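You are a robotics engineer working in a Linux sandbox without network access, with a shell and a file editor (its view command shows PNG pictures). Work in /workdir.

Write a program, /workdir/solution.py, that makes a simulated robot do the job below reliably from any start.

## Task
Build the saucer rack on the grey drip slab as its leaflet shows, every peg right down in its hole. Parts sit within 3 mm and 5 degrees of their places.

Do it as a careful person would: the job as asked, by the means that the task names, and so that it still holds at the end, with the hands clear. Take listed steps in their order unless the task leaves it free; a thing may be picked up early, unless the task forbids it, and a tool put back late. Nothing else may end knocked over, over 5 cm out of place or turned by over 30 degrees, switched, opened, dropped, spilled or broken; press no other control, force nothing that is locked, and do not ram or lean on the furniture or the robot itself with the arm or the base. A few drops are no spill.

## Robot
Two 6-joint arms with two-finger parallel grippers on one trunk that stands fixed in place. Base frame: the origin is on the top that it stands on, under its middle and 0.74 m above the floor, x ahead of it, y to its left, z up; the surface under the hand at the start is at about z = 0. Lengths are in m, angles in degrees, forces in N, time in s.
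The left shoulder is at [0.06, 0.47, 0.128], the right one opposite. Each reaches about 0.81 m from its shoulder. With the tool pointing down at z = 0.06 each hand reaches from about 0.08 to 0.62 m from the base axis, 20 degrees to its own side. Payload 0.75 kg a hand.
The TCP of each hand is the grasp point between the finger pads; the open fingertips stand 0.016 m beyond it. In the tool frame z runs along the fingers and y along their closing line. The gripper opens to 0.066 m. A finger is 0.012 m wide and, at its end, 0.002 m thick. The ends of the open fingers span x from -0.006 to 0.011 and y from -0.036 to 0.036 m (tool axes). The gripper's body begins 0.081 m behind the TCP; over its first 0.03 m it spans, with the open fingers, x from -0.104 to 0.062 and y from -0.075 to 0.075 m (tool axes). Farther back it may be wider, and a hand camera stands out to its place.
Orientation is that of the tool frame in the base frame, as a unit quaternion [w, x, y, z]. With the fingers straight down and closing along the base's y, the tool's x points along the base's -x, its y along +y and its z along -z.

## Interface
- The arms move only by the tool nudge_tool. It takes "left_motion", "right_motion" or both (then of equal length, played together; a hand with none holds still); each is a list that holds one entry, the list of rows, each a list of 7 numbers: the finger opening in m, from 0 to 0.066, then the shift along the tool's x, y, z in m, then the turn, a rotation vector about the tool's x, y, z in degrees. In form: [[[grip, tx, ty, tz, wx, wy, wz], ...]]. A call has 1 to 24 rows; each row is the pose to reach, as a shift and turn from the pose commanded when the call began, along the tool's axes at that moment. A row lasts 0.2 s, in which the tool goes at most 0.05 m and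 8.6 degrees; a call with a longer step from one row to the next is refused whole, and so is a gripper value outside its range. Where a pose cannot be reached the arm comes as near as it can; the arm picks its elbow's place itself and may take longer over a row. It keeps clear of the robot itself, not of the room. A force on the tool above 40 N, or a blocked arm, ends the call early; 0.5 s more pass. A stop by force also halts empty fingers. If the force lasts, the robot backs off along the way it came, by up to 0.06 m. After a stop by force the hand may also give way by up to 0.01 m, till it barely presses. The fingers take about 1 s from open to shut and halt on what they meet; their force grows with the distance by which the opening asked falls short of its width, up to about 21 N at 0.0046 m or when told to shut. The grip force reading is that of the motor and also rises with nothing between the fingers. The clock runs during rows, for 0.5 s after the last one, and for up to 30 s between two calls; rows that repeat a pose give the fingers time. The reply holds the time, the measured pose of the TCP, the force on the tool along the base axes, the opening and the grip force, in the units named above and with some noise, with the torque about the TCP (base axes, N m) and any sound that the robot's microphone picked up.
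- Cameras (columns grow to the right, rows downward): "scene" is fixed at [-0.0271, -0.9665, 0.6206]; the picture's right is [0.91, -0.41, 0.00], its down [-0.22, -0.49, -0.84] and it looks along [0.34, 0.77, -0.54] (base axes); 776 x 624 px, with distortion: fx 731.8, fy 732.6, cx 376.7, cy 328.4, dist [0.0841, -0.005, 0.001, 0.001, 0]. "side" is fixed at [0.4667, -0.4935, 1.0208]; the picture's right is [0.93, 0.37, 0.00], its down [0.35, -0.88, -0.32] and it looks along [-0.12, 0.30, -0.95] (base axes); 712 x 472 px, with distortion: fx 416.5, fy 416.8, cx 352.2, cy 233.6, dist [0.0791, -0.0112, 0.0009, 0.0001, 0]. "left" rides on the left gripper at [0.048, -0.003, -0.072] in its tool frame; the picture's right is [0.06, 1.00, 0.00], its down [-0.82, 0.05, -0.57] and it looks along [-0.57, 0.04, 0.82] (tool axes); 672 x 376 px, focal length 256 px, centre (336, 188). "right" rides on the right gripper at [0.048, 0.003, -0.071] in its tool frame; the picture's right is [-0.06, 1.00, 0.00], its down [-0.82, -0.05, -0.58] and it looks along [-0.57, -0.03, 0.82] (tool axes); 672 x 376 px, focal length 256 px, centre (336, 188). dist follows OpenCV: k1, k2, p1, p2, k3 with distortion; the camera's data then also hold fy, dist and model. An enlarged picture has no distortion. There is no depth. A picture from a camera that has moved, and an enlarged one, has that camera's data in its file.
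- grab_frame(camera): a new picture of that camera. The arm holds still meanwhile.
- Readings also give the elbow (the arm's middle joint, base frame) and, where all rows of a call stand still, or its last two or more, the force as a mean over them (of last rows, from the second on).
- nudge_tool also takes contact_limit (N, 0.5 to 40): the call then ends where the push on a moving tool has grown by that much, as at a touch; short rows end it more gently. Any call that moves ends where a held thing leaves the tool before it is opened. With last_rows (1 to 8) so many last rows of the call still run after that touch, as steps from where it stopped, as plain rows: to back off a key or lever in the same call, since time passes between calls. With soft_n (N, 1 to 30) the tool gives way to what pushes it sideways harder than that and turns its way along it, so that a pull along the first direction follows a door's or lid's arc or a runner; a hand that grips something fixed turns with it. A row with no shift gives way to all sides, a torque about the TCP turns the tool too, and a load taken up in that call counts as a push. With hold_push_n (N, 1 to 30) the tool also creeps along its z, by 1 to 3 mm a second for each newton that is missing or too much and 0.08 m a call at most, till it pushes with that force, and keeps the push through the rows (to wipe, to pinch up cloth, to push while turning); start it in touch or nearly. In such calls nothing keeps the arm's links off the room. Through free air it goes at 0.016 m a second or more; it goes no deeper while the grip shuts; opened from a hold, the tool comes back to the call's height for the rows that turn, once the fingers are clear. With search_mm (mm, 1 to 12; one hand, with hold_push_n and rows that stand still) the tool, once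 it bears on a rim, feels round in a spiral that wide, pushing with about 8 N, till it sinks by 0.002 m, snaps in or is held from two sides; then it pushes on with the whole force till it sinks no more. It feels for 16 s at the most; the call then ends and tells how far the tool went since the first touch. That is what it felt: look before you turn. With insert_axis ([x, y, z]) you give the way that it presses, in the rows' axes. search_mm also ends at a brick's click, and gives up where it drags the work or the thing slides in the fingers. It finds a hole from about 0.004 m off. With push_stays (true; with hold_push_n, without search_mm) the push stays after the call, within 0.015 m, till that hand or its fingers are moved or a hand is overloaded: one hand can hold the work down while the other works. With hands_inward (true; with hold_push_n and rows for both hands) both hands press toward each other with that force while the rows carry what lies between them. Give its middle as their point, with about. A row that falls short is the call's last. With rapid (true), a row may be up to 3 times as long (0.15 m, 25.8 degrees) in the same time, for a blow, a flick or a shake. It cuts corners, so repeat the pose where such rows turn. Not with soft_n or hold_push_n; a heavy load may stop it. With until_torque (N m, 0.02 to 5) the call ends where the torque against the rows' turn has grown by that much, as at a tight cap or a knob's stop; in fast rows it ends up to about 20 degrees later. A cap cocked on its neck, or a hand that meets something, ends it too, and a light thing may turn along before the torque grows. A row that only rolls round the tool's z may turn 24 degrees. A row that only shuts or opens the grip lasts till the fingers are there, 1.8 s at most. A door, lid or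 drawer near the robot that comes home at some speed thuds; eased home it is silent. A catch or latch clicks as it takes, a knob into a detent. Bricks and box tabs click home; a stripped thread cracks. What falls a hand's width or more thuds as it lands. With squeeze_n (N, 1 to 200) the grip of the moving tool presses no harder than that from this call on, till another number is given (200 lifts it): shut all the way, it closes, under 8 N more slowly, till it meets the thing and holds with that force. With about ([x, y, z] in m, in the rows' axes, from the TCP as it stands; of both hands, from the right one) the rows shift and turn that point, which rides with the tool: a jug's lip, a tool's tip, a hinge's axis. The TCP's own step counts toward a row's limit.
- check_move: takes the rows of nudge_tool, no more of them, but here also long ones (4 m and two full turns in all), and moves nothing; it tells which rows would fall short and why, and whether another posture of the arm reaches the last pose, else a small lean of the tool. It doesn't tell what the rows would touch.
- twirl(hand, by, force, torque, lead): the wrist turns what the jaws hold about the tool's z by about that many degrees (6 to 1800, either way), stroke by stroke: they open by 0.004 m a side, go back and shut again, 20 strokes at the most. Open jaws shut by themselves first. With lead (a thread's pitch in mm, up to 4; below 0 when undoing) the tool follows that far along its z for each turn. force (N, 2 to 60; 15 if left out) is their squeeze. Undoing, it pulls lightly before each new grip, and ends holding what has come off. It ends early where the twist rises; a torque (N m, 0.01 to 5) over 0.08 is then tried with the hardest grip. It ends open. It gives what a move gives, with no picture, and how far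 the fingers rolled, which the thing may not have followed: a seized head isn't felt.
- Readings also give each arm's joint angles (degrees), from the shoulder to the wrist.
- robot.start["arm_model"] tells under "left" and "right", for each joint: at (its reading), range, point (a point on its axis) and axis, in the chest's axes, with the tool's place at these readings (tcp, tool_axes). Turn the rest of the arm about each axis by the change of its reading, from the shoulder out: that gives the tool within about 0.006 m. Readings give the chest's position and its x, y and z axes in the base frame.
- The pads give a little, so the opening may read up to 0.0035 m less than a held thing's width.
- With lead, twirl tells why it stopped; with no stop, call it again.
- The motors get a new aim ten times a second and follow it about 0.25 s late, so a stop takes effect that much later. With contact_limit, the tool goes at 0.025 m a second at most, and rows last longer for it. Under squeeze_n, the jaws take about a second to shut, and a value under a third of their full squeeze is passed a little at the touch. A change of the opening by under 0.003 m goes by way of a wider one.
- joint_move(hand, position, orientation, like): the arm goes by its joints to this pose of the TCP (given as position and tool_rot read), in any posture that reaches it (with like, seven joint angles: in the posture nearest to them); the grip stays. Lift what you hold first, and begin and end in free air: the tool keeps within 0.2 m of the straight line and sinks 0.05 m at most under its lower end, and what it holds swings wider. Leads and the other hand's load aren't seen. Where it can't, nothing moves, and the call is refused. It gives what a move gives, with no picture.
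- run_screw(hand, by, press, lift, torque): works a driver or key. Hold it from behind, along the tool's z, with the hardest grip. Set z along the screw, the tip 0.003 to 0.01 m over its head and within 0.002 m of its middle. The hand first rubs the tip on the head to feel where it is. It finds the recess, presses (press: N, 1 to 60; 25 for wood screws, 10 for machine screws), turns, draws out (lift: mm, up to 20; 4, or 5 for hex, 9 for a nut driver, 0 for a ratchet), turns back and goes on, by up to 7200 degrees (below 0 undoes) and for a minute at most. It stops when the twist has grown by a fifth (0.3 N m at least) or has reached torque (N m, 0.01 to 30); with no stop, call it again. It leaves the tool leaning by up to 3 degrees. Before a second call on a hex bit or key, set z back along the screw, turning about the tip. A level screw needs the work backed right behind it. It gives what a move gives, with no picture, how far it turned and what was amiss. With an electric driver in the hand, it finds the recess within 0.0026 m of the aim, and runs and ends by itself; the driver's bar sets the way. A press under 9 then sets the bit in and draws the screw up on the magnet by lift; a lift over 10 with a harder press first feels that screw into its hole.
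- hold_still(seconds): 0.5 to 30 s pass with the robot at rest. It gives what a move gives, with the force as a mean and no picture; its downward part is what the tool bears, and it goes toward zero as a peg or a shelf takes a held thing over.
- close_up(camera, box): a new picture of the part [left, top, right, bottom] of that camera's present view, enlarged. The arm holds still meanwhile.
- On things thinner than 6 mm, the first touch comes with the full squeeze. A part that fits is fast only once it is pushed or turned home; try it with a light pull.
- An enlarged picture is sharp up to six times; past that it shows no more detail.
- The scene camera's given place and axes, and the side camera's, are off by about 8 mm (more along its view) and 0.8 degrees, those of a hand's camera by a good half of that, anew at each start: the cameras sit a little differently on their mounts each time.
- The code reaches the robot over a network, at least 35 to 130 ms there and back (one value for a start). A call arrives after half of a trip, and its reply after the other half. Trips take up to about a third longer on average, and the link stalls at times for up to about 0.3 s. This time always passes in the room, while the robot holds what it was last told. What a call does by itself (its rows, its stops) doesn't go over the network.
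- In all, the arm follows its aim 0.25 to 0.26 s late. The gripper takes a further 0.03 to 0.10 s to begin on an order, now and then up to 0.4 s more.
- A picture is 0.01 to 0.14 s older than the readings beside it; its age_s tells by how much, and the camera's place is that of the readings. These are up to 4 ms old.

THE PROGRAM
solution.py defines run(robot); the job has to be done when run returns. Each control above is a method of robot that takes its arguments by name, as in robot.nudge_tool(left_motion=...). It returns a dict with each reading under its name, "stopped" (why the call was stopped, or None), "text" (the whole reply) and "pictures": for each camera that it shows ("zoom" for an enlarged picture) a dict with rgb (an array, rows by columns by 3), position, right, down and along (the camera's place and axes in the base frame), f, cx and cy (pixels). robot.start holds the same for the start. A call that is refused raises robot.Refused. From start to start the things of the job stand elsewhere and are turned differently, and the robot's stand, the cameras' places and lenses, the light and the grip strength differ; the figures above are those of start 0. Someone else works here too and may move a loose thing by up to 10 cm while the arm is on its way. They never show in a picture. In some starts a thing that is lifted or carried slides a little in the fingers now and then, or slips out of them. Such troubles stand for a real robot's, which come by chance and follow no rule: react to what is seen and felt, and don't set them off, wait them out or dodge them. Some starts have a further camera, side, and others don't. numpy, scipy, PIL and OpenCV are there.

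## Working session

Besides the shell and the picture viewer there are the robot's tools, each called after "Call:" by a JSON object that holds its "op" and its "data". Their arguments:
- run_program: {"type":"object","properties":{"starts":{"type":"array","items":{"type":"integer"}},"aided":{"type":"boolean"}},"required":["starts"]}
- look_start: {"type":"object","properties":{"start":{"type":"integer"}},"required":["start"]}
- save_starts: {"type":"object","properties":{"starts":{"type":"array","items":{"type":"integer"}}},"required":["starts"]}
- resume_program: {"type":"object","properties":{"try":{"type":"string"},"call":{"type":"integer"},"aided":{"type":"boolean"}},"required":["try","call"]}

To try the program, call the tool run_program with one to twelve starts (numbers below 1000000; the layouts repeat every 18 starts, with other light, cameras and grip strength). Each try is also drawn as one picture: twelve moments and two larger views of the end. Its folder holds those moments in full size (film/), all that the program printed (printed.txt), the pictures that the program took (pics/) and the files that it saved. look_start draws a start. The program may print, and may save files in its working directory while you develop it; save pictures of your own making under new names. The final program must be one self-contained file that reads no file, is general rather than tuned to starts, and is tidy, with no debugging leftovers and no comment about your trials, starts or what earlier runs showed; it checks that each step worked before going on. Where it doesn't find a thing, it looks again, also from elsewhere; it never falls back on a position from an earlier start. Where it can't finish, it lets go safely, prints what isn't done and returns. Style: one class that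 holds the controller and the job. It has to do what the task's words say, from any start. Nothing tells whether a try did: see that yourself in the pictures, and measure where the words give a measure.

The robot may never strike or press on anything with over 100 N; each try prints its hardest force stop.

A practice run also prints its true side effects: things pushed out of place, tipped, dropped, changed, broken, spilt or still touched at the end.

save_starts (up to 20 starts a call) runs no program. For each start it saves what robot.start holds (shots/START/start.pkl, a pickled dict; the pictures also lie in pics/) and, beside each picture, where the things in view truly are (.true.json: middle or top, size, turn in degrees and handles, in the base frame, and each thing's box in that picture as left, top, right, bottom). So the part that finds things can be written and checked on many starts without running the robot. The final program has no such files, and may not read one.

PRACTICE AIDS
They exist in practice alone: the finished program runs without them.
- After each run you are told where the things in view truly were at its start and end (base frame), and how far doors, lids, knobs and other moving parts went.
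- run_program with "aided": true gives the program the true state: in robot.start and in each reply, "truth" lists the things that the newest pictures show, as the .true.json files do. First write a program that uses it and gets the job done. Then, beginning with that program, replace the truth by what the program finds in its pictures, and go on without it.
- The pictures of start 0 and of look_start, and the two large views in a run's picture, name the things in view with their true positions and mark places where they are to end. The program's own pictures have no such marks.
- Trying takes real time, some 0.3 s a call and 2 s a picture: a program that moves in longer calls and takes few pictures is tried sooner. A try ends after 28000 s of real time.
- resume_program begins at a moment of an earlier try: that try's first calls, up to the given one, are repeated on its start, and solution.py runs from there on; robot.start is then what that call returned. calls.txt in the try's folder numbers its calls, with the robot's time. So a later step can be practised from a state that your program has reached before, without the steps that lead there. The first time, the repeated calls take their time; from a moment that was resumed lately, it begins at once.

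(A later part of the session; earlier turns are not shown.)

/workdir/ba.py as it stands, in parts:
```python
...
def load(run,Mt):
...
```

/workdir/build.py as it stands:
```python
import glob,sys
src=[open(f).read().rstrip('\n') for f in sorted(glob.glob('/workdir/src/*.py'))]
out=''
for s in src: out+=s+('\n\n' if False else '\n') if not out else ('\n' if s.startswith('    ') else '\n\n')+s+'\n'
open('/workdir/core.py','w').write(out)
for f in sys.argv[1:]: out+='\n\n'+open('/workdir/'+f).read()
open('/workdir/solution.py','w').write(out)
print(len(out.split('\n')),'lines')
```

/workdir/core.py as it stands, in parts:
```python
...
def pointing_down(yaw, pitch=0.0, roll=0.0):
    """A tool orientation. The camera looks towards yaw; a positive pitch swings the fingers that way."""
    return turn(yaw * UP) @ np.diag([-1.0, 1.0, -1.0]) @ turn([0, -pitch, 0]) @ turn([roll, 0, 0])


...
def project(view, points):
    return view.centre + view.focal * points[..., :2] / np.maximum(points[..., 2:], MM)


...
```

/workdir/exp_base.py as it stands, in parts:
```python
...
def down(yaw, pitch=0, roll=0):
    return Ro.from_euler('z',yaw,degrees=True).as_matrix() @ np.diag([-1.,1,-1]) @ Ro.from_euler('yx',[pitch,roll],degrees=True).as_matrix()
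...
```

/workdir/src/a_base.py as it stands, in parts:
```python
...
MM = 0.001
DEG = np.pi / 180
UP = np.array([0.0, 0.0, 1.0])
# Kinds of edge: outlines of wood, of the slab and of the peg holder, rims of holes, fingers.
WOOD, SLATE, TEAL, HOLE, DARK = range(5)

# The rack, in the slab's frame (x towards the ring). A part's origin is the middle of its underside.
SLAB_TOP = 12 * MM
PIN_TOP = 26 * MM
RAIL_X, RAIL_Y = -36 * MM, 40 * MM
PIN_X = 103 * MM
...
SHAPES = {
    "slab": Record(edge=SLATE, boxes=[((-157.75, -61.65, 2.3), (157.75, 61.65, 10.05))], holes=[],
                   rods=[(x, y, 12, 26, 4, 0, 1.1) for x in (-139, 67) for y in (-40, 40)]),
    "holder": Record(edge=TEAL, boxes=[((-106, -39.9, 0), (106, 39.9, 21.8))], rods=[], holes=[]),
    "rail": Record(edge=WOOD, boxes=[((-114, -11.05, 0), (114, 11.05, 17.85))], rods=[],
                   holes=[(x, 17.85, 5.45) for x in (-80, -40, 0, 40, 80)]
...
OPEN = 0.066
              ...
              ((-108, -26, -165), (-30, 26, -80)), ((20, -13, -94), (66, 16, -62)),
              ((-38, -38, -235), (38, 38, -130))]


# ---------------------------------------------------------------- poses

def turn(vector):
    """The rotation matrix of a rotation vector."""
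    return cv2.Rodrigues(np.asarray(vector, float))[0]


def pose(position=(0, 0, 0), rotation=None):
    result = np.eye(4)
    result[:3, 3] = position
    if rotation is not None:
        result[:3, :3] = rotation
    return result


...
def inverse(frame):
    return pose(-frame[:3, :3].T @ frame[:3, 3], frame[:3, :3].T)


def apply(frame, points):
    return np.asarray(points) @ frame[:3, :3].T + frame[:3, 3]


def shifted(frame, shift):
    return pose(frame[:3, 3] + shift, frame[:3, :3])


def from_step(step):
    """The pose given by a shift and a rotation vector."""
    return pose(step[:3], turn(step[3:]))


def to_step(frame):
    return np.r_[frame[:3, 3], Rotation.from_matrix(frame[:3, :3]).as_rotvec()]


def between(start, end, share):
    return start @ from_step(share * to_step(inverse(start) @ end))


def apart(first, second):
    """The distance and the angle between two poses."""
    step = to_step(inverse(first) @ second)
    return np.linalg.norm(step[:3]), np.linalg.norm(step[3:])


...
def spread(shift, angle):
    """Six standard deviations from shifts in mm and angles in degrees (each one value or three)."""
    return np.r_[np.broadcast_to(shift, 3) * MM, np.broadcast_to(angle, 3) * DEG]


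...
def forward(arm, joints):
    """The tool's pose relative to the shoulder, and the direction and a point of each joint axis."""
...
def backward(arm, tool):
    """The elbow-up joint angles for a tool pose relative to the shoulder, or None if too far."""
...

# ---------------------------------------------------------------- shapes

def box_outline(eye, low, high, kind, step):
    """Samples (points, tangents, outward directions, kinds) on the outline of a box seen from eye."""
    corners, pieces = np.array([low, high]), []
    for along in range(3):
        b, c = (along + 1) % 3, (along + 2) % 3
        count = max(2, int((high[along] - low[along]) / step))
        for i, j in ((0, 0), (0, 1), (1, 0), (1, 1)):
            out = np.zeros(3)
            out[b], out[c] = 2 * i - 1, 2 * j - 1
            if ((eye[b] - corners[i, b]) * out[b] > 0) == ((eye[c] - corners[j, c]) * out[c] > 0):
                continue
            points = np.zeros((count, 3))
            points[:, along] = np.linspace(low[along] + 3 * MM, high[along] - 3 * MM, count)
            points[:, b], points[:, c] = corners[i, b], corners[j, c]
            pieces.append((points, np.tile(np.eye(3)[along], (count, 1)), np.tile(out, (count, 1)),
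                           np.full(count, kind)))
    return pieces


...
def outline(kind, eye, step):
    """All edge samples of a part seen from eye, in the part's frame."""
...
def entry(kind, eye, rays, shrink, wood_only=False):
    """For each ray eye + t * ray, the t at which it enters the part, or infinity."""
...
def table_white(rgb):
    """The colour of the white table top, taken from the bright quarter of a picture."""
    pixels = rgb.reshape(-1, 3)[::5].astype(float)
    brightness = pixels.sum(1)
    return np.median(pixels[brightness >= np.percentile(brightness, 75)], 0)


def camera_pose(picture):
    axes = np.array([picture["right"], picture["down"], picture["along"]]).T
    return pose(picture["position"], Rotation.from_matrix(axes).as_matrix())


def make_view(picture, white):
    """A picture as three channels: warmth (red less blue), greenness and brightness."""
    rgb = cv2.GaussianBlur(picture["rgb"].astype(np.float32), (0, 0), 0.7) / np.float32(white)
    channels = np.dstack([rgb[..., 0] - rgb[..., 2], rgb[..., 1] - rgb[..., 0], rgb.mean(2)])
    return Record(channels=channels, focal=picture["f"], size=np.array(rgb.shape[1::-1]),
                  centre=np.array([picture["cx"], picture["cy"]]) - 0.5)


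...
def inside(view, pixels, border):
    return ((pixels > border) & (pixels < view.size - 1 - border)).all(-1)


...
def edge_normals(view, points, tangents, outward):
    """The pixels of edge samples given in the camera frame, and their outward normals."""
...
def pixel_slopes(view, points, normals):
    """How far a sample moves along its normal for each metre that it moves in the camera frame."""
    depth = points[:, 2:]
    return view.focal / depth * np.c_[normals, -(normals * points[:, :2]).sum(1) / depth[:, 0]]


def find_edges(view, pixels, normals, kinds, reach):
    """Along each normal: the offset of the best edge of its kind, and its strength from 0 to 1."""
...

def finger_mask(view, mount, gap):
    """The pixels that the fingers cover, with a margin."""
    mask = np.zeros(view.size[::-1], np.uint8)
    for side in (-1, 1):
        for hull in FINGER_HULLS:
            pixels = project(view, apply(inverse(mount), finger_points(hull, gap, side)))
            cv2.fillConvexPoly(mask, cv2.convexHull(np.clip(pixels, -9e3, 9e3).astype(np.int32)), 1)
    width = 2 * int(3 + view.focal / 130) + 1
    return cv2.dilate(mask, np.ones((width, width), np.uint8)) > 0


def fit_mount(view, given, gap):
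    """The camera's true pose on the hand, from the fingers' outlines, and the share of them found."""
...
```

```bash
cd /workdir && cat runs/004_start0/calls.txt | head -40; ls runs/004_start0/pics | head -50; cat runs/004_start0/solution.py | tail -40; cat runs/004_start0/printed.txt | head -30
```

```text
1 1.2 s nudge_tool
2 4.1 s nudge_tool
3 7.3 s nudge_tool
4 7.3 s close_up
5 11.1 s nudge_tool
6 11.1 s close_up
7 13.7 s nudge_tool
8 13.7 s close_up
9 15.1 s nudge_tool
10 17.4 s nudge_tool
11 18.3 s nudge_tool
12 18.4 s grab_frame
13 18.4 s close_up
14 18.5 s close_up
15 19.4 s nudge_tool
16 21.2 s nudge_tool
17 22.7 s nudge_tool
18 22.8 s grab_frame
19 22.8 s close_up
20 22.8 s close_up
21 22.9 s close_up
22 24.4 s nudge_tool
23 26.8 s nudge_tool
24 28.5 s nudge_tool
25 28.6 s grab_frame
26 28.6 s close_up
27 30.3 s nudge_tool
28 32.9 s nudge_tool
29 33.8 s nudge_tool
30 33.9 s grab_frame
31 33.9 s close_up
32 34.9 s nudge_tool
33 38.0 s nudge_tool
34 39.0 s nudge_tool
35 39.0 s grab_frame
36 39.0 s close_up
37 40.0 s nudge_tool
38 42.2 s nudge_tool
39 43.9 s nudge_tool
40 43.9 s grab_frame
000_left.json
000_left.png
000_right.json
000_right.png
000_scene.json
000_scene.png
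000_side.json
000_side.png
005_zoom.json
005_zoom.png
007_zoom.json
007_zoom.png
010_zoom.json
010_zoom.png
014_right.json
014_right.png
015_zoom.json
015_zoom.png
016_zoom.json
016_zoom.png
021_right.json
021_right.png
022_zoom.json
022_zoom.png
023_zoom.json
023_zoom.png
024_zoom.json
024_zoom.png
029_right.json
029_right.png
030_zoom.json
030_zoom.png
035_right.json
035_right.png
036_zoom.json
036_zoom.png
041_right.json
041_right.png
042_zoom.json
042_zoom.png
047_right.json
047_right.png
049_right.json
049_right.png
051_right.json
051_right.png
054_right.json
054_right.png
056_right.json
056_right.png
    return np.array([pic['cx']+pic['f']*(d@pic['right'])/(d@pic['along']),pic['cy']+pic['f']*(d@pic['down'])/(d@pic['along'])])
def run(robot):
    L=A(robot,'left'); R=A(robot,'right')
    LOG.append(dict(start=robot.start))
    L.go([0.3,0.05,0.24])
    L.go([0.36,0.35,0.24])
    sc=robot.start['pictures']['scene']
    # finger shape
    for yaw in (-24,66,21):
        R.go([0.33,-0.42,0.16],down(yaw),g=0.02,hold=4,show=False)
        c=proj(sc,R.p+[0,0,0.06])
        R.pic([c[0]-130,c[1]-105,c[0]+130,c[1]+105],'scene')
    R.go([0.33,-0.42,0.22],down(0),g=0.066,show=False)
    # part geometry
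    for p,Rm,boxes in (([0.26,-0.2,0.2],down(0,30),[(130,100,340,260),(300,100,560,260)]),
                       ([0.39,-0.2,0.12],down(0,25),[(100,60,340,200),(300,60,560,200),(230,80,440,200)]),
                       ([0.372,-0.43,0.10],down(-24,25),[(180,40,480,210)]),
                       ([0.30,0.04,0.20],down(90,25),[(100,20,560,280)]),
                       ([0.17,-0.27,0.2],down(45,20),[(220,40,450,200)])):
        R.go([p[0],p[1],0.22],Rm,show=False)
        R.go(p,Rm); R.pic()
        for b in boxes: R.pic(b)
        R.go([p[0],p[1],0.22],Rm,show=False)
    rng=np.random.default_rng(0)
    for k in range(40):
        p=[rng.uniform(0.22,0.36),rng.uniform(-0.3,-0.08),rng.uniform(0.17,0.26)]
        yaw=[0,90,-90,45,-45][k//8]+rng.uniform(-15,15)
        Rm=down(yaw,rng.uniform(-5,20),rng.uniform(-5,5))
        if k%8==0: R.go(R.p,down((yaw+[0,0,90,-90,45][k//8])/2),show=False)
        R.go(p,Rm,show=False); R.pic()
    R.go([0.28,-0.2,0.17],down(0,10))
    for ax in range(3):
        for sg in (1,-1,-1,1):
            for k in range(2):
                d=np.zeros(3); d[ax]=sg*0.005
                R.go(R.p+d,show=False); R.pic()
    for sg in (1,-1,-1,1):
        for k in range(2):
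            R.go(R.p,Ro.from_euler('z',sg*1.0,degrees=True).as_matrix()@R.R,show=False); R.pic()
    pickle.dump(LOG,open('log.pkl','wb'))
l 1.2 cmd [0.3  0.05 0.24] err mm [ 0.7 -1.6 -6.5] rot [0.35 0.45 0.23] F [3.8, -7.8, 2.1] None [] 1.7
l 4.1 cmd [0.36 0.35 0.24] err mm [ 0.9 -1.3 -3.8] rot [-0.8   0.81  0.01] F [3.6, -2.4, 1.3] None [] 3.87
r 18.3 cmd [ 0.26 -0.2   0.2 ] err mm [ 1.2 -1.1  2.7] rot [ 0.6  -0.45 -0.4 ] F [1.6, 0.3, 1.8] None [] 1.13
r 22.7 cmd [ 0.39 -0.2   0.12] err mm [1.1 3.1 4.4] rot [ 0.42 -0.4  -0.21] F [0.7, 1.1, 1.4] None [] 1.97
r 28.5 cmd [ 0.372 -0.43   0.1  ] err mm [1.9 2.7 2.3] rot [ 0.54 -0.43 -0.38] F [0.7, 0.0, 1.3] None [] 3.16
r 33.8 cmd [0.3  0.04 0.2 ] err mm [  30.9 -180.4   -4.2] rot [ -0.04  -0.09 -44.15] F [3.9, 4.6, 1.7] None [] 1.89
r 39.0 cmd [ 0.17 -0.27  0.2 ] err mm [-148.9   -4.7   -1.6] rot [  1.05  -1.07 -44.51] F [0.0, 0.8, 2.4] None [] 1.93
r 122.4 cmd [ 0.28 -0.2   0.17] err mm [ -20.6 -128.6  -30.3] rot [ -1.7    6.9  -22.08] F [-0.5, 0.5, 1.2] None [] 0.88
```

View /workdir/start0/pics/000_right.png

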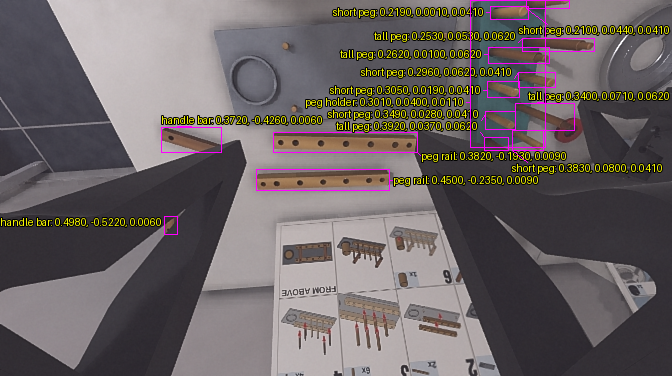

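View /workdir/start0/pics/000_side.png

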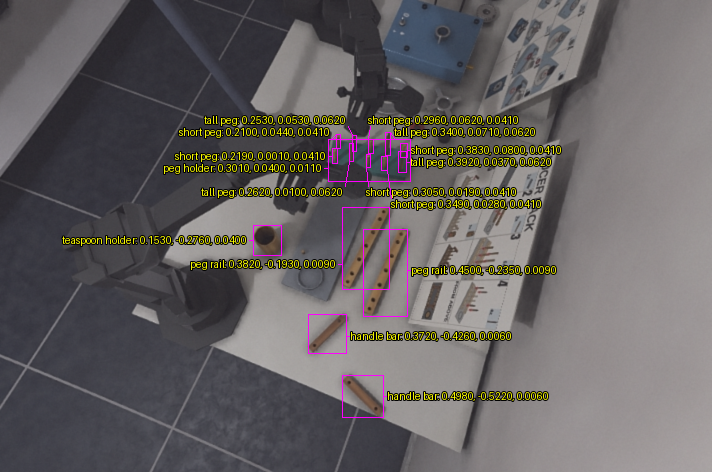

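```bash
cd /workdir && python3 - <<'E'
import pickle,numpy as np
for i in range(18):
    s=pickle.load(open(f'shots/{i}/start.pkl','rb'))
    print(i,s['left_position'],s['left_tool_rot'],s['right_position'],s['right_tool_rot'],s['chest position'],s['chest axes'][0],list(s['pictures']), s['right_finger_gap'])
print(s['text'])
E
ls shots
```

```text
0 [0.2868, 0.0173, 0.2079] [-0.005, 0.004, 1.0, 0.011] [0.2735, -0.2254, 0.3251] [-0.006, -0.002, 1.0, -0.008] [0.0, 0.0001, 0.128] [1.0, 0.0004, 0.0] ['scene', 'right', 'left', 'side'] 0.066
1 [0.3495, 0.043, 0.2077] [-0.007, 0.004, 1.0, 0.009] [0.3548, -0.3457, 0.2984] [-0.009, -0.002, 1.0, -0.004] [-0.0001, -0.0, 0.128] [1.0, 0.0004, 0.0] ['scene', 'right', 'left', 'side'] 0.0661
2 [0.2875, 0.0004, 0.2074] [-0.005, 0.004, 1.0, 0.011] [0.3277, -0.3808, 0.2967] [-0.008, 0.0, 1.0, -0.004] [-0.0001, -0.0, 0.128] [1.0, 0.0, 0.0] ['scene', 'right', 'left', 'side'] 0.0659
3 [0.3507, 0.0324, 0.2069] [-0.008, 0.003, 1.0, 0.011] [0.2776, -0.22, 0.3124] [-0.006, -0.003, 1.0, -0.007] [-0.0, 0.0001, 0.128] [1.0, 0.0004, 0.0] ['scene', 'right', 'left', 'side'] 0.0659
4 [0.2865, 0.0186, 0.2081] [-0.005, 0.005, 1.0, 0.01] [0.309, -0.2826, 0.2986] [-0.007, -0.002, 1.0, -0.006] [0.0, 0.0003, 0.128] [1.0, 0.0004, 0.0] ['scene', 'right', 'left', 'side'] 0.066
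5 [0.3958, 0.469, 0.2577] [-0.01, 0.004, 1.0, 0.001] [0.3286, -0.4694, 0.2654] [-0.01, -0.002, 1.0, -0.001] [0.0, -0.0001, 0.1278] [1.0, 0.0, 0.0] ['scene', 'right', 'left', 'side'] 0.0659
6 [0.2874, -0.0007, 0.2078] [-0.005, 0.004, 1.0, 0.011] [0.2843, -0.308, 0.3244] [-0.006, -0.001, 1.0, -0.004] [0.0001, 0.0, 0.1281] [1.0, 0.0, 0.0] ['scene', 'right', 'left', 'side'] 0.066
7 [0.3961, 0.4685, 0.2749] [-0.009, 0.0, 1.0, 0.0] [0.3385, -0.3235, 0.2828] [-0.01, -0.003, 1.0, -0.004] [0.0, -0.0, 0.128] [1.0, 0.0004, 0.0] ['scene', 'right', 'left', 'side'] 0.066
8 [0.2872, -0.0118, 0.2068] [-0.005, 0.004, 1.0, 0.01] [0.3527, -0.2843, 0.2831] [-0.009, -0.001, 1.0, -0.005] [-0.0, -0.0001, 0.1281] [1.0, 0.0004, 0.0] ['scene', 'right', 'left', 'side'] 0.066
9 [0.3505, 0.0324, 0.2077] [-0.007, 0.004, 1.0, 0.01] [0.3721, -0.3569, 0.295] [-0.009, -0.001, 1.0, -0.004] [0.0, -0.0, 0.128] [1.0, 0.0, 0.0] ['scene', 'right', 'left', 'side'] 0.0661
10 [0.3508, 0.034, 0.2105] [-0.004, 0.004, 1.0, 0.007] [0.3737, -0.3092, 0.2457] [-0.009, -0.001, 1.0, -0.004] [0.0, 0.0002, 0.1281] [1.0, 0.0, 0.0] ['scene', 'right', 'left', 'side'] 0.066
11 [0.3511, 0.031, 0.2078] [-0.006, 0.004, 1.0, 0.009] [0.3476, -0.2308, 0.2108] [-0.008, -0.002, 1.0, -0.006] [-0.0001, 0.0001, 0.1282] [1.0, 0.0, 0.0] ['scene', 'right', 'left', 'side'] 0.066
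12 [0.3501, 0.0376, 0.207] [-0.007, 0.004, 1.0, 0.011] [0.3035, -0.2878, 0.3329] [-0.008, -0.002, 1.0, -0.006] [0.0001, -0.0, 0.1279] [1.0, 0.0, 0.0] ['scene', 'right', 'left', 'side'] 0.066
13 [0.3902, 0.6199, 0.2007] [-0.012, -0.003, 1.0, -0.004] [0.2842, -0.2104, 0.2882] [-0.007, -0.003, 1.0, -0.007] [-0.0001, -0.0001, 0.1281] [1.0, 0.0004, 0.0] ['scene', 'right', 'left', 'side'] 0.0659
14 [0.2867, 0.0099, 0.2077] [-0.006, 0.004, 1.0, 0.011] [0.3486, -0.2836, 0.2696] [-0.008, -0.002, 1.0, -0.005] [-0.0001, 0.0, 0.1281] [1.0, 0.0004, 0.0] ['scene', 'right', 'left', 'side'] 0.0659
15 [0.3496, 0.0463, 0.229] [-0.007, 0.004, 1.0, 0.01] [0.3667, -0.1985, 0.2097] [-0.008, -0.003, 1.0, -0.007] [-0.0, -0.0001, 0.128] [1.0, 0.0, 0.0] ['scene', 'right', 'left', 'side'] 0.0661
16 [0.2878, -0.0053, 0.211] [-0.003, 0.003, 1.0, 0.005] [0.285, -0.3649, 0.2925] [-0.007, 0.0, 1.0, -0.004] [0.0001, -0.0, 0.1279] [1.0, 0.0004, 0.0] ['scene', 'right', 'left', 'side'] 0.0659
17 [0.2879, -0.011, 0.2074] [-0.005, 0.004, 1.0, 0.011] [0.2793, -0.391, 0.2737] [-0.008, 0.003, 1.0, -0.003] [0.0, -0.0001, 0.1281] [1.0, 0.0004, 0.0] ['scene', 'right', 'left', 'side'] 0.0661
time_s: 0.0
left_position: [0.2879, -0.011, 0.2074]
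left_tool_rot: [-0.005, 0.004, 1.0, 0.011]
left_wrist_force: [-0.6, -0.6, -0.2]
left_ft_torque: [0.03, 0.01, 0.04]
left_finger_gap: 0.0661
left_finger_force: 0.0
left_joint angles: [64.7, 48.8, 0.0, 16.3, 0.0, 116.3, 64.2]
left_elbow: [0.1728, 0.2309, 0.281]
right_position: [0.2793, -0.391, 0.2737]
right_tool_rot: [-0.008, 0.003, 1.0, -0.003]
right_wrist_force: [-0.6, 0.1, 0.4]
right_ft_torque: [-0.02, 0.0, -0.01]
right_finger_gap: 0.0661
right_finger_force: 0.1
right_joint angles: [19.8, -22.6, 0.0, 103.9, -0.1, 99.7, 20.2]
right_elbow: [0.0041, -0.4899, 0.4281]
chest position: [0.0, -0.0001, 0.1281]
chest axes: [[1.0, 0.0004, 0.0], [-0.0004, 1.0, 0.0], [0.0, 0.0, 1.0]]
0
1
10
11
12
13
14
15
16
17
2
3
4
5
6
7
8
9
```

```bash
cd /workdir
cat > src/b_class.py <<'E'
# ---------------------------------------------------------------- the robot and the job

class RackBuilder:
    """Holds the arms, the estimate of the scene and the steps of the job."""

    def __init__(self, robot):
        self.robot = robot
        self.covariance = np.zeros((0, 0))
        self.frames, self.parts, self.fixtures = [], [], []
        self.right, self.left = self.new_arm("right"), self.new_arm("left")

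    # ------------------------------------------------------------ the estimate

    def new_slot(self, deviation):
        size = len(self.covariance)
        self.covariance = np.pad(self.covariance, (0, 6))
        self.covariance[size:, size:] = np.diag(deviation ** 2)
        return slice(size, size + 6)

    def new_frame(self, parent, local, deviation, **fields):
        """A frame of the estimate. Its pose is that of its parent, times link, times local."""
        frame = Record(slot=self.new_slot(deviation), parent=parent, link=np.eye(4), local=local, **fields)
        self.frames.append(frame)
        return frame

    def new_part(self, kind, parent, local, deviation):
        part = self.new_frame(parent, local, deviation, kind=kind, fitted=False, lost=False, score=None)
        self.parts.append(part)
        return part

    def attach(self, frame, parent, local, deviation):
        """Gives a frame a new parent and forgets what was known about it."""
        frame.parent, frame.local = parent, local
        self.covariance[frame.slot] = self.covariance[:, frame.slot] = 0
        self.loosen(frame, deviation)

    def loosen(self, frame, deviation):
        self.covariance[frame.slot, frame.slot] += np.diag(deviation ** 2)

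    def where(self, frame):
        return np.eye(4) if frame is None else self.where(frame.parent) @ frame.link @ frame.local

    def twists(self, frame):
        """How a frame moves in the world (shift of the origin, turn) with each entry of the state."""
        if frame is None:
            return np.zeros((6, len(self.covariance)))
        result = self.twists(frame.parent)
        result[:, frame.slot] = adjoint(self.where(frame))
        if frame in (self.right, self.left):
            _, axes, points = forward(frame, frame.joints + frame.offsets)
            result[:, frame.offset_slot] = (adjoint(frame.parent.local)
                                            @ np.c_[np.cross(points, axes), axes].T)
        return result

    def amend(self, step):
        for frame in self.frames:
            frame.local = frame.local @ from_step(step[frame.slot])
        for arm in (self.right, self.left):
            arm.offsets = arm.offsets + step[arm.offset_slot]
            arm.link = forward(arm, arm.joints + arm.offsets)[0]

    def set_joints(self, arm, joints):
        """Takes a joint reading. The arm's local pose is its play, which fades as the arm moves."""
        kept = np.exp(-np.linalg.norm(joints - arm.joints) / (40 * DEG))
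        arm.local = from_step(kept * to_step(arm.local))
        self.covariance[arm.slot] *= kept
        self.covariance[:, arm.slot] *= kept
        self.loosen(arm, np.sqrt(1 - kept ** 2) * ARM_PLAY)
        arm.joints, arm.link = joints, forward(arm, joints + arm.offsets)[0]

    def new_arm(self, name):
        start = self.robot.start
        model = start["arm_model"][name]
        points = np.array(model["point"])
        shoulder, upper = points[1] + start["chest position"], points[3] - points[1]
        crank = np.arctan2(upper @ np.cross(model["axis"][1], UP), upper[2]) - model["at"][1] * DEG
        base = self.new_frame(None, pose(shoulder), spread((3, 3, 2), 0.6))
        arm = self.new_frame(base, np.eye(4), ARM_PLAY, name=name, shoulder=shoulder, held=None, camera=None)
        arm.upper = np.linalg.norm(upper) * np.array([np.sin(crank), 0, np.cos(crank)])
        arm.fore, arm.hand = np.linalg.norm(points[5] - points[3]), np.linalg.norm(model["tcp"] - points[5])
        arm.limits = np.delete(model["range"], 2, 0) * DEG + [4 * DEG, -4 * DEG]
        arm.limits[4, 0] = 12 * DEG
        arm.offsets, arm.offset_slot = np.zeros(6), self.new_slot(np.array([1.5, 1.2, 1.2, 4, 4, 4]) * DEG)
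        reading = pose(model["tcp"] + shoulder - points[1], nearest_rotation(np.transpose(model["tool_axes"])))
        arm.joints = backward(arm, shifted(reading, -shoulder))
        arm.link = forward(arm, arm.joints)[0]
        arm.given_mount = inverse(reading) @ camera_pose(start["pictures"][name])
        arm.gap, arm.grip = start[name + "_finger_gap"], OPEN
        arm.aim, arm.band = arm.joints.copy(), DEAD_BAND.copy()
        arm.doubt = np.array([np.diag([band, 0.3 * band]) ** 2 for band in DEAD_BAND])
        return arm

    def tool_at(self, arm, joints):
        """The true tool pose at these joint readings."""
        return arm.parent.local @ forward(arm, joints + arm.offsets)[0] @ arm.local

    def joints_for(self, arm, tool):
        """The joint readings at which the tool truly has this pose, or None where it is out of reach."""
        joints = backward(arm, inverse(arm.parent.local) @ tool @ inverse(arm.local))
        if joints is None:
            return None
        joints = joints - arm.offsets
        usable = (joints > arm.limits[:, 0]).all() and (joints < arm.limits[:, 1]).all()
        return joints if usable and joints[2] > 24 * DEG else None

    # ------------------------------------------------------------ moving an arm

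    def take_reading(self, arm, reply):
        w, x, y, z = reply[arm.name + "_tool_rot"]
        tool = pose(reply[arm.name + "_position"] - arm.shoulder, Rotation.from_quat([x, y, z, w]).as_matrix())
        self.set_joints(arm, backward(arm, tool))
        arm.gap = reply[arm.name + "_finger_gap"]

    def send(self, arm, aims, grips=None, **options):
        """Plays one row for each aim of the joints. Raises RuntimeError if the call is cut short."""
        grips = [arm.grip] * len(aims) if grips is None else grips
        for first in range(0, len(aims), 24):
            origin, rows = inverse(forward(arm, arm.aim)[0]), []
            for aim, grip in zip(aims[first:first + 24], grips[first:first + 24]):
                step = to_step(origin @ forward(arm, aim)[0])
                rows.append([float(grip), *step[:3].tolist(), *(step[3:] / DEG).tolist()])
            reply = self.robot.nudge_tool(**{arm.name + "_motion": [rows]}, **options)
            arm.aim, arm.grip = aim, grip
            self.take_reading(arm, reply)
            if reply["stopped"] or "out of reach" in reply["text"]:
                arm.aim = arm.joints.copy()
                arm.doubt[:, 0, 0] = (1.5 * DEG) ** 2
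                raise RuntimeError(f"the {arm.name} arm was stopped: {reply['stopped'] or 'out of reach'}")
        return reply

    def follow(self, arm, path, speed=1.0, free=True):
        """Moves along joint positions, with the aim ahead of each joint by its band of friction."""
        start = arm.joints
        points = paced([start, *path], lambda joints: forward(arm, joints)[0], speed)
        aims, reached, way = [], start.copy(), np.zeros(6)
        for point in points:
            moving = np.abs(point - reached) > 0.03 * DEG
            way = np.where(moving, np.sign(point - reached), way)
            if not aims:
                aims.append(start + way * arm.band)
            reached = np.where(moving, point, reached)
            aims.append(reached + way * arm.band)
        aims = within_row_limits([arm.aim, *aims, aims[-1]], lambda joints: forward(arm, joints)[0])
        reply = self.send(arm, aims)
        arm.doubt[:, 0, 0] += (0.01 * np.linalg.norm(path[-1] - start) + 0.03 * DEG) ** 2
        if free:
            self.learn_friction(arm, way * (np.abs(arm.joints - start) > 0.05 * DEG))
        return reply

    def learn_friction(self, arm, way):
        """Refines each joint's aim and band from how far it trails the aim after a free move."""
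        arm.aim = arm.aim.copy()
        for joint in np.flatnonzero(way):
            slope, doubt = np.array([1.0, way[joint]]), arm.doubt[joint]
            gain = doubt @ slope / (slope @ doubt @ slope + (0.05 * DEG) ** 2)
            surprise = arm.aim[joint] - arm.joints[joint] - way[joint] * arm.band[joint]
            arm.aim[joint] -= gain[0] * surprise
            arm.band[joint] = max(arm.band[joint] + gain[1] * surprise, 0)
            arm.doubt[joint] = doubt - np.outer(gain, slope @ doubt) + np.diag([0, (0.01 * DEG) ** 2])

    def straight(self, arm, start, goal):
        """The joint positions along a straight line of the tool, or None if one is out of reach."""
        distance, angle = apart(start, goal)
        count = 1 + int(distance / (8 * MM) + angle / (5 * DEG))
        path = [self.joints_for(arm, between(start, goal, (k + 1) / count)) for k in range(count)]
        return None if any(joints is None for joints in path) else path

    def go_straight(self, arm, goal, speed=0.5, free=True):
        path = self.straight(arm, self.where(arm), goal)
        if path is None:
            raise RuntimeError(f"the {arm.name} hand cannot reach its goal")
        return self.follow(arm, path, speed, free)

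    def set_grip(self, arm, opening):
        """Opens or shuts the fingers while the joints rest in the middle of their bands."""
        arm.aim = np.clip(arm.aim, arm.joints - 3 * DEG, arm.joints + 3 * DEG)
        return self.send(arm, [arm.joints] * 4, [arm.grip] + [opening] * 3)
E
python3 - <<'E'
import re
s=open('/workdir/src/a_base.py').read()
s=s.replace('''# ---------------------------------------------------------------- poses
''','''# How far each joint trails its aim through friction, before it is learnt, and the play of the tool.
DEAD_BAND = np.array([0.3, 0.57, 0.6, 0.15, 0.2, 0.35]) * DEG
ARM_PLAY = np.array([0.4 * MM] * 3 + [0.12 * DEG] * 3)


# ---------------------------------------------------------------- poses
''').replace('(38, 38, -130))]\n\n\n# How','(38, 38, -130))]\n\n# How')
s=s.replace('''def pose(position''','''def nearest_rotation(matrix):
    return Rotation.from_matrix(matrix).as_matrix()


def pose(position''')
s=s.replace('''def between(start''','''def adjoint(frame):
    """Turns a small step in a frame's own axes into a shift of the world's origin and a turn."""
    result = np.kron(np.eye(2), frame[:3, :3])
    result[:3, 3:] = np.cross(frame[:3, 3], frame[:3, :3].T).T
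    return result


def between(start''')
s=s.replace('''    axes = np.array([picture["right"], picture["down"], picture["along"]]).T
    return pose(picture["position"], Rotation.from_matrix(axes).as_matrix())''','''    axes = np.array([picture["right"], picture["down"], picture["along"]]).T
    return pose(picture["position"], nearest_rotation(axes))''')
s=s.replace('''

# ---------------------------------------------------------------- shapes
''','''

def row_lengths(path, tool_of):
    """The length of each step of a joint path, as a share of the longest row that the robot takes."""
    tools = [tool_of(joints) for joints in path]
    return np.array([np.max(np.divide(apart(a, b), (0.048, 8.3 * DEG))) for a, b in zip(tools, tools[1:])])


def paced(path, tool_of, speed):
    """Joint positions along a path, one for each row, easing in and out. Speed 1 is nearly the top."""
    along = np.r_[0, np.cumsum(row_lengths(path, tool_of) + 1e-9)]
    rows = np.arange(int(along[-1] / (0.85 * speed)) + 3) + 1
    steps = np.minimum(np.minimum(rows / 2, rows[::-1] / 3), 1)
    marks = np.cumsum(steps) / steps.sum() * along[-1]
    return np.transpose([np.interp(marks, along, column) for column in np.transpose(path)])


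def within_row_limits(path, tool_of):
    """The path after its first point, with steps that are too long for a row split up."""
    return [point for a, b, length in zip(path, path[1:], row_lengths(path, tool_of))
            for point in np.linspace(a, b, int(length) + 2)[1:]]


# ---------------------------------------------------------------- shapes
''')
open('/workdir/src/a_base.py','w').write(s)
E
cat > src/c_see.py <<'E'
    # ------------------------------------------------------------ seeing

    def calibrate_camera(self, arm):
        """Finds the camera's true place on the hand from the outlines of the open fingers."""
        picture = self.robot.grab_frame(camera=arm.name)["pictures"][arm.name]
        arm.white = table_white(picture["rgb"])
        mount, share = fit_mount(make_view(picture, arm.white), arm.given_mount, arm.gap)
        if share > 0.5:
            arm.camera = self.new_frame(arm, mount, spread(0.25, 0.2))
        return share > 0.5

    def take_view(self, arm, box=None):
        """A picture of the hand camera, or an enlarged part of it, with the arm's state at that time."""
        if box is None:
            picture = self.robot.grab_frame(camera=arm.name)["pictures"][arm.name]
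        else:
            picture = self.robot.close_up(camera=arm.name, box=box)["pictures"]["zoom"]
        view = make_view(picture, arm.white)
        tool = camera_pose(picture) @ inverse(arm.given_mount)
        view.arm, view.joints = arm, backward(arm, shifted(tool, -arm.shoulder))
        view.covered = finger_mask(view, arm.camera.local, arm.gap)
        return view

    def camera_of(self, view):
        return self.tool_at(view.arm, view.joints) @ view.arm.camera.local

    def in_sight(self, view, pixels):
        """Which pixels lie in the picture and clear of the fingers."""
        column, row = np.moveaxis(np.clip(np.rint(pixels), 0, view.size - 1).astype(int), -1, 0)
        return inside(view, pixels, 4) & ~view.covered[row, column]

    def edge_samples(self, view, part):
        """The samples of a part's edges that this view should show, in the part's frame."""
        camera = self.where(view.arm.camera)
        seen = inverse(camera) @ self.where(part)
        eye = inverse(seen)[:3, 3]
        nearest = np.linalg.norm(eye - np.clip(eye, *bounds(part.kind)))
        points, tangents, outward, kinds = outline(part.kind, eye, max(5 * nearest / view.focal, 0.5 * MM))
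        local = apply(seen, points)
        pixels, normals = edge_normals(view, local, tangents @ seen[:3, :3].T, outward @ seen[:3, :3].T)
        keep = (local[:, 2] > 20 * MM) & self.in_sight(view, pixels)
        columns = [column[keep] for column in (points, tangents, outward, kinds)]
        if not keep.any():
            return columns
        depth, kinds = local[keep, 2:], kinds[keep]
        beside = [np.c_[(pixels + d * normals - view.centre)[keep] / view.focal, np.ones(keep.sum())] * depth
                  for d in (-2.5, 4)]
        clear = np.ones(keep.sum(), bool)
        for other in self.parts:
            if not other.lost:
                back = inverse(self.where(other)) @ camera
                inner, outer = (rays @ back[:3, :3].T for rays in beside)
                if other is not part:
                    clear &= entry(other.kind, back[:3, 3], inner, 0.3 * MM) > 0.985
                hit = entry(other.kind, back[:3, 3], outer, 0.3 * MM, wood_only=True)
                clear &= np.where(kinds == HOLE, (hit > 0.985) | (other is part), np.isinf(hit))
        return [column[clear] for column in columns]

    def measure(self, view, part, samples, doubt):
        """Matches a part's edges with the picture.

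        Returns the information and its pull on the part's pose, in the part's axes, and the
        offsets of the edges in pixels. doubt is the covariance of that pose seen from the camera.
        """
        points, tangents, outward, kinds = samples
        seen = inverse(self.where(view.arm.camera)) @ self.where(part)
        local = apply(seen, points)
        pixels, normals = edge_normals(view, local, tangents @ seen[:3, :3].T, outward @ seen[:3, :3].T)
        slopes = pixel_slopes(view, local, normals) @ seen[:3, :3]
        slopes = np.c_[slopes, np.cross(points, slopes)]
        floor = np.maximum(2.0, 0.5 * MM * view.focal / local[:, 2])
        reach = np.clip(3 * np.sqrt(((slopes @ doubt) * slopes).sum(1) + 1e-12), floor, 12 * floor)
        offsets, strength = find_edges(view, pixels, normals, kinds, reach)
        offsets = offsets - EDGE_BIAS[kinds]
        weights = strength / (1 + (3 * offsets / reach) ** 2) / (0.25 * floor) ** 2
        slopes = np.c_[slopes, np.ones(len(slopes))]
        information, pull = (slopes.T * weights) @ slopes, (slopes.T * weights) @ offsets
        softening = np.linalg.inv(np.eye(7) + information * MODEL_ERROR ** 2)
        matched = (strength > 0) & (np.abs(offsets) < 0.75 * floor)
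        return (softening @ information)[:6, :6], (softening @ pull)[:6], matched

    def absorb(self, view, parts=None):
        """Updates the estimate from a view, and scores how well each part matches it."""
        arm, present = view.arm, view.arm.joints
        self.set_joints(arm, view.joints)
        parts = [part for part in parts or self.parts if not part.lost]
        size = len(self.covariance)
        total, posterior = np.zeros(size), self.covariance
        for round_, share in enumerate((1.0, 0.7, 0.4, 0.2, 0.1, 0.0, 0.0)):
            if round_ % 2 == 0:
                samples = [self.edge_samples(view, part) for part in parts]
            information, pull, camera = np.zeros((size, size)), np.zeros(size), self.twists(arm.camera)
            for part, own in zip(parts, samples):
                part.score = None
                if len(own[0]) >= 6:
                    slopes = adjoint(inverse(self.where(part))) @ (self.twists(part) - camera)
                    doubt = slopes @ (posterior + share ** 2 * self.covariance) @ slopes.T
                    weight, tug, matched = self.measure(view, part, own, doubt)
                    part.score = match_score(matched, own[3])
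                    if round_ < 4 or matched.mean() > 0.3:
                        information += slopes.T @ weight @ slopes
                        pull += slopes.T @ tug
            posterior = np.linalg.solve(np.eye(size) + self.covariance @ information, self.covariance)
            step = posterior @ (pull + information @ total) - total
            self.amend(step)
            total += step
        self.covariance = (posterior + posterior.T) / 2
        if np.abs(view.joints - present).max() > 1 * DEG:
            self.set_joints(arm, present)
E
python3 - <<'E'
s=open('/workdir/src/a_base.py').read()
s=s.replace('''WOOD, SLATE, TEAL, HOLE, DARK = range(5)
''','''WOOD, SLATE, TEAL, HOLE, DARK = range(5)
# By how many pixels each kind of edge seems to lie outside its true place.
EDGE_BIAS = np.array([-0.2, -0.2, -0.45, -0.23, 0.0])
# What one picture cannot tell about a part: shift, turn and a common offset of its edges in pixels.
MODEL_ERROR = np.array([0.1 * MM] * 3 + [0.05 * DEG] * 3 + [0.15])
''')
s=s.replace('''def box_outline(''','''def bounds(kind):
    """The low and the high corner of a box around a part."""
    shape = SHAPES[kind]
    corners = [corner for box in shape.boxes for corner in box]
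    for x, y, foot, top, radius, _, _ in shape.rods:
        corners += [(x - radius, y - radius, foot), (x + radius, y + radius, top)]
    return np.min(corners, 0) * MM, np.max(corners, 0) * MM


def box_outline(''')
s=s.replace('''def finger_mask(''','''def match_score(matched, kinds):
    """The share of a part's edges that were found, taking outline and holes each on their own."""
    groups = [matched[group] for group in (kinds == HOLE, kinds != HOLE) if group.sum() >= 12]
    return min(group.mean() for group in groups) if groups else None


def finger_mask(''')
open('/workdir/src/a_base.py','w').write(s)
E
python3 build.py && python3 - <<'E'
import sys; sys.path.insert(0,'/workdir')
import pickle, numpy as np
from core import *
np.set_printoptions(precision=4,suppress=True,linewidth=200)
for i in (0,5,11):
    s=pickle.load(open(f'/workdir/shots/{i}/start.pkl','rb'))
    b=RackBuilder(Record(start=s))
    for a in (b.right,b.left):
        print(a.name,a.shoulder,a.upper,a.fore,a.hand,a.joints/DEG,s[a.name+'_joint angles'],to_step(a.given_mount))
        print(to_step(inverse(b.where(a))@b.tool_at(a,b.joints_for(a,b.where(a)))) if b.joints_for(a,b.where(a)) is not None else None)
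E
```

```text
727 lines
right [ 0.06   -0.4699  0.128 ] [0.0596 0.     0.3001] 0.29992855816010583 0.19973847901693853 [ 48.9336  -3.0351  74.7912  -0.1057 109.3591  48.7133] [48.9, -3.0, 0.0, 74.8, -0.1, 109.4, 48.7] [ 0.0476  0.0026 -0.0714 -0.4692 -0.4971  1.5756]
[-0.  0.  0. -0. -0. -0.]
left [0.06   0.4701 0.128 ] [0.0595 0.     0.3001] 0.29996243098094805 0.19975840407852685 [-63.3907  34.3906  42.9909   0.0032 103.9882 -62.8942] [63.4, 34.4, 0.0, 43.0, 0.0, 104.0, 62.8] [ 0.0472 -0.0031 -0.0717 -0.4904 -0.4604  1.4607]
[ 0.  0. -0.  0. -0. -0.]
right [ 0.06   -0.4701  0.1278] [0.0596 0.     0.3   ] 0.2999348095836827 0.19973637625630442 [  0.161  -16.0821  99.9179  -0.0736  97.2359  -0.0138] [0.2, -16.1, 0.0, 99.9, -0.1, 97.3, -0.1] [ 0.047   0.0031 -0.0716 -0.4692 -0.4978  1.5748]
[0. 0. 0. 0. 0. 0.]
left [0.06   0.4699 0.1278] [0.0595 0.     0.3   ] 0.30005764446185995 0.1997445618784151 [-0.2449 -3.5442 88.5186  0.0966 96.1946  0.1199] [0.3, -3.5, 0.0, 88.5, -0.1, 96.2, -0.2] [ 0.0476 -0.0025 -0.0716 -0.4903 -0.4615  1.4598]
[-0.  0.  0.  0.  0.  0.]
right [ 0.0599 -0.4699  0.1282] [0.0595 0.     0.3001] 0.2999831328591659 0.1997373024750259 [39.706   3.6209 88.9417  0.0471 88.5286 39.4522] [39.7, 3.6, 0.0, 88.9, 0.1, 88.6, 39.4] [ 0.0472  0.0032 -0.071  -0.4684 -0.4964  1.5758]
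[ 0. -0.  0.  0.  0. -0.]
left [0.0599 0.4701 0.1282] [0.0596 0.     0.3001] 0.2999241737506332 0.19974168318105268 [-56.446   43.0992  27.2024  -0.0331 110.8674 -55.9475] [56.4, 43.1, 0.0, 27.2, 0.1, 110.9, 55.9] [ 0.0477 -0.0029 -0.0714 -0.4898 -0.4603  1.4608]
[-0. -0. -0.  0. -0.  0.]
```

```bash
cd /workdir && mkdir -p dev && cat > dev/cover.py <<'E'
import sys; sys.path.insert(0,'/workdir')
import pickle, numpy as np, json, glob
from core import *
np.set_printoptions(precision=1,suppress=True,linewidth=200)
s=pickle.load(open('/workdir/shots/0/start.pkl','rb'))
b=RackBuilder(Record(start=s)); a=b.right
view=make_view(s['pictures']['right'],np.ones(3)); view.covered=finger_mask(view,a.given_mount,OPEN)
S=[(0.24,-0.20,0.30,0,0),(0.27,-0.33,0.27,90,0),(0.28,-0.15,0.27,90,10),(0.33,-0.04,0.27,60,20),(0.22,-0.05,0.28,20,12),(0.38,-0.14,0.27,0,15),(0.38,-0.30,0.30,0,12),(0.42,-0.48,0.30,0,15),(0.27,-0.47,0.30,0,0),(0.27,-0.33,0.30,-90,0),(0.17,-0.22,0.30,0,-12)]
g=np.mgrid[0:0.72:0.004,-0.7:0.26:0.004]; P=np.stack([g[0],g[1],0*g[0]],-1)
cnt=np.zeros(P.shape[:2])
for x,y,z,yaw,pitch in S:
    T=pose((x,y,z),pointing_down(yaw*DEG,pitch*DEG)); q=b.joints_for(a,T); print((x,y,z,yaw,pitch),None if q is None else q/DEG)
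    C=T@a.given_mount; L=apply(inverse(C),P); d=P-C[:3,3]
    ok=b.in_sight(view,project(view,L))&(L[...,2]>0.02)&(np.hypot(d[...,0],d[...,1])<1.1*C[2,3])
    cnt+=ok
im=cv2.applyColorMap((np.minimum(cnt,6)*42).astype(np.uint8),cv2.COLORMAP_JET); im=cv2.resize(im,None,fx=4,fy=4,interpolation=0)
for i in range(18):
    for t in json.load(open(f'/workdir/shots/{i}/pics/000_scene.true.json'))['things']:
        c=np.array(t['centre'][:2]); u=np.array([np.cos(t['yaw']*DEG),np.sin(t['yaw']*DEG)])*t['size'][0]/2
        f=lambda p:(int((p[1]+0.7)*1000),int(p[0]*1000))
        cv2.line(im,f(c-u),f(c+u),(255,255,255),2)
cv2.imwrite('/workdir/pics/cover.png',im)
E
python3 dev/cover.py
```

```text
(0.24, -0.2, 0.3, 0, 0) [ 56.3  -5.2  82.2   0.  103.   56.3]
(0.27, -0.33, 0.27, 90, 0) [ 33.7 -19.7 102.2   0.   97.5 -56.3]
(0.28, -0.15, 0.27, 90, 10) [ 52.4   0.6  81.8   6.1  89.6 -37.3]
(0.33, -0.04, 0.27, 60, 20) [57.5 17.2 61.1  0.9 81.7 -2.4]
(0.22, -0.05, 0.28, 20, 12) [73.4 14.3 61.9 -9.7 96.5 51.7]
(0.38, -0.14, 0.27, 0, 15) [ 50.9  14.1  64.6 -11.6  91.6  49.6]
(0.38, -0.3, 0.3, 0, 12) [31.4 -5.  82.9 -6.2 91.9 30.6]
(0.42, -0.48, 0.3, 0, 15) [-1.9 -8.5 87.1  0.5 86.4 -1.8]
(0.27, -0.47, 0.3, 0, 0) [ -0.  -26.4 101.6   0.  104.8  -0. ]
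(0.27, -0.33, 0.3, -90, 0) [ 33.7 -18.7  95.5   0.  103.2 123.7]
(0.17, -0.22, 0.3, 0, -12) [ 58.8 -11.5  89.7  10.8 107.8  61.5]
```

View /workdir/pics/cover.png

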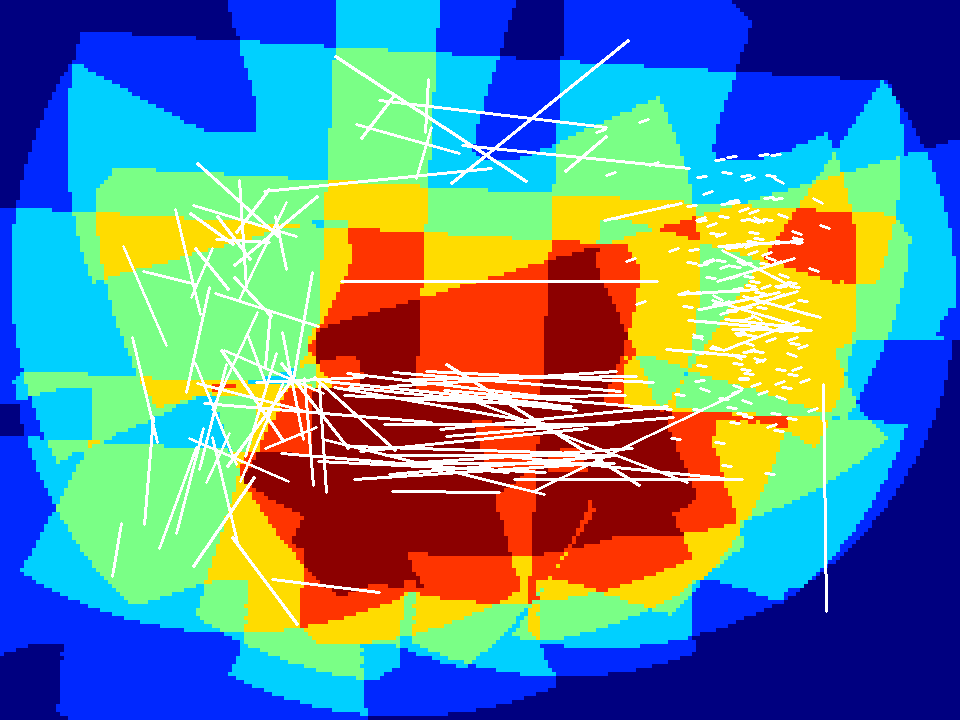

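```bash
cd /workdir && cat > dev/rec.py <<'E'
import pickle, time, traceback
np.set_printoptions(precision=2, suppress=True, linewidth=200)


class Recorder:
    def __init__(s, robot):
        s.r, s.start, s.log, s.Refused = robot, robot.start, [], robot.Refused
        s.t = 0.0

    def __getattr__(s, name):
        def call(**kw):
            reply = getattr(s.r, name)(**kw)
            r = dict(reply)
            r["pictures"] = {k: {**p, "rgb": cv2.imencode(".png", p["rgb"])[1]} for k, p in reply.get("pictures", {}).items()}
            s.log.append((name, kw, r))
            s.t = reply.get("time_s", s.t)
            return reply
        return call

    def dump(s, extra=None):
        pickle.dump(dict(start=s.start, log=s.log, extra=extra), open("log.pkl", "wb"))
E
cat > dev/t1.py <<'E'
S=[(0.24,-0.20,0.30,0,0),(0.22,-0.05,0.28,20,12),(0.33,-0.04,0.27,60,20),(0.28,-0.15,0.27,90,10),(0.22,-0.30,0.28,90,0),(0.38,-0.14,0.27,0,15),(0.38,-0.30,0.30,0,12),(0.42,-0.48,0.30,0,15),(0.27,-0.33,0.30,-90,0),(0.27,-0.47,0.30,0,0),(0.17,-0.22,0.30,0,-15)]
def run(robot):
    t0=time.time()
    R=Recorder(robot); b=RackBuilder(R); a=b.right
    def swing(arm,T):
        q=b.joints_for(arm,T); b.follow(arm,list(np.linspace(arm.joints,q,12)[1:]))
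        print(arm.name,round(R.t,1),'err',to_step(inverse(T)@b.where(arm))/spread(1,1),'q',(arm.joints-q)/DEG,'band',arm.band/DEG)
    try:
        if b.where(b.left)[1,3]<0.3: swing(b.left,pose((0.30,0.38,0.27),pointing_down(0)))
        for k,(x,y,z,yaw,pitch) in enumerate(S):
            swing(a,pose((x,y,z),pointing_down(yaw*DEG,pitch*DEG)))
            if k==0: print(b.calibrate_camera(a))
            v=b.take_view(a); print('   pic-read',to_step(inverse(forward(a,a.joints)[0])@forward(a,v.joints)[0])/spread(1,1))
        rng=np.random.default_rng(0)
        for k in range(4):
            T=pose((0.25+0.04*k,-0.3+0.06*k,0.17),pointing_down(rng.uniform(-1.5,1.5),0.1*k)); swing(a,T)
            for d in ([0,0,-0.03],[0,0,-0.03],[0,0,-0.03],[0.001,0,-0.03],[0.001,0,-0.04],[0.001,0,-0.055]):
                G=shifted(T,d); b.go_straight(a,G,0.25)
                print('   ',round(R.t,1),'err',to_step(inverse(G)@b.where(a))/spread(1,1),'band',a.band/DEG)
            b.go_straight(a,T)
        for T in (pose((0.2,-0.46,0.02),pointing_down(0)),pose((0.2,-0.46,0.02),pointing_down(1.5)),pose((0.12,-0.32,0.06),pointing_down(0)),pose((0.11,-0.16,0.02),pointing_down(2)),pose((0.08,-0.05,0.05),pointing_down(2)),pose((0.9,-0.05,0.05),pointing_down(0))):
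            st=to_step(inverse(shifted(forward(a,a.aim)[0],a.shoulder))@T)
            r=R.check_move(right_motion=[[[0.066,*st[:3].tolist(),*(st[3:]/DEG).tolist()]]]); print({k:v for k,v in r.items() if k!='pictures'})
    except Exception: traceback.print_exc(file=__import__('sys').stdout)
    R.dump(); print('real',time.time()-t0)
E
python3 build.py dev/rec.py dev/t1.py
```

```text
777 lines
```

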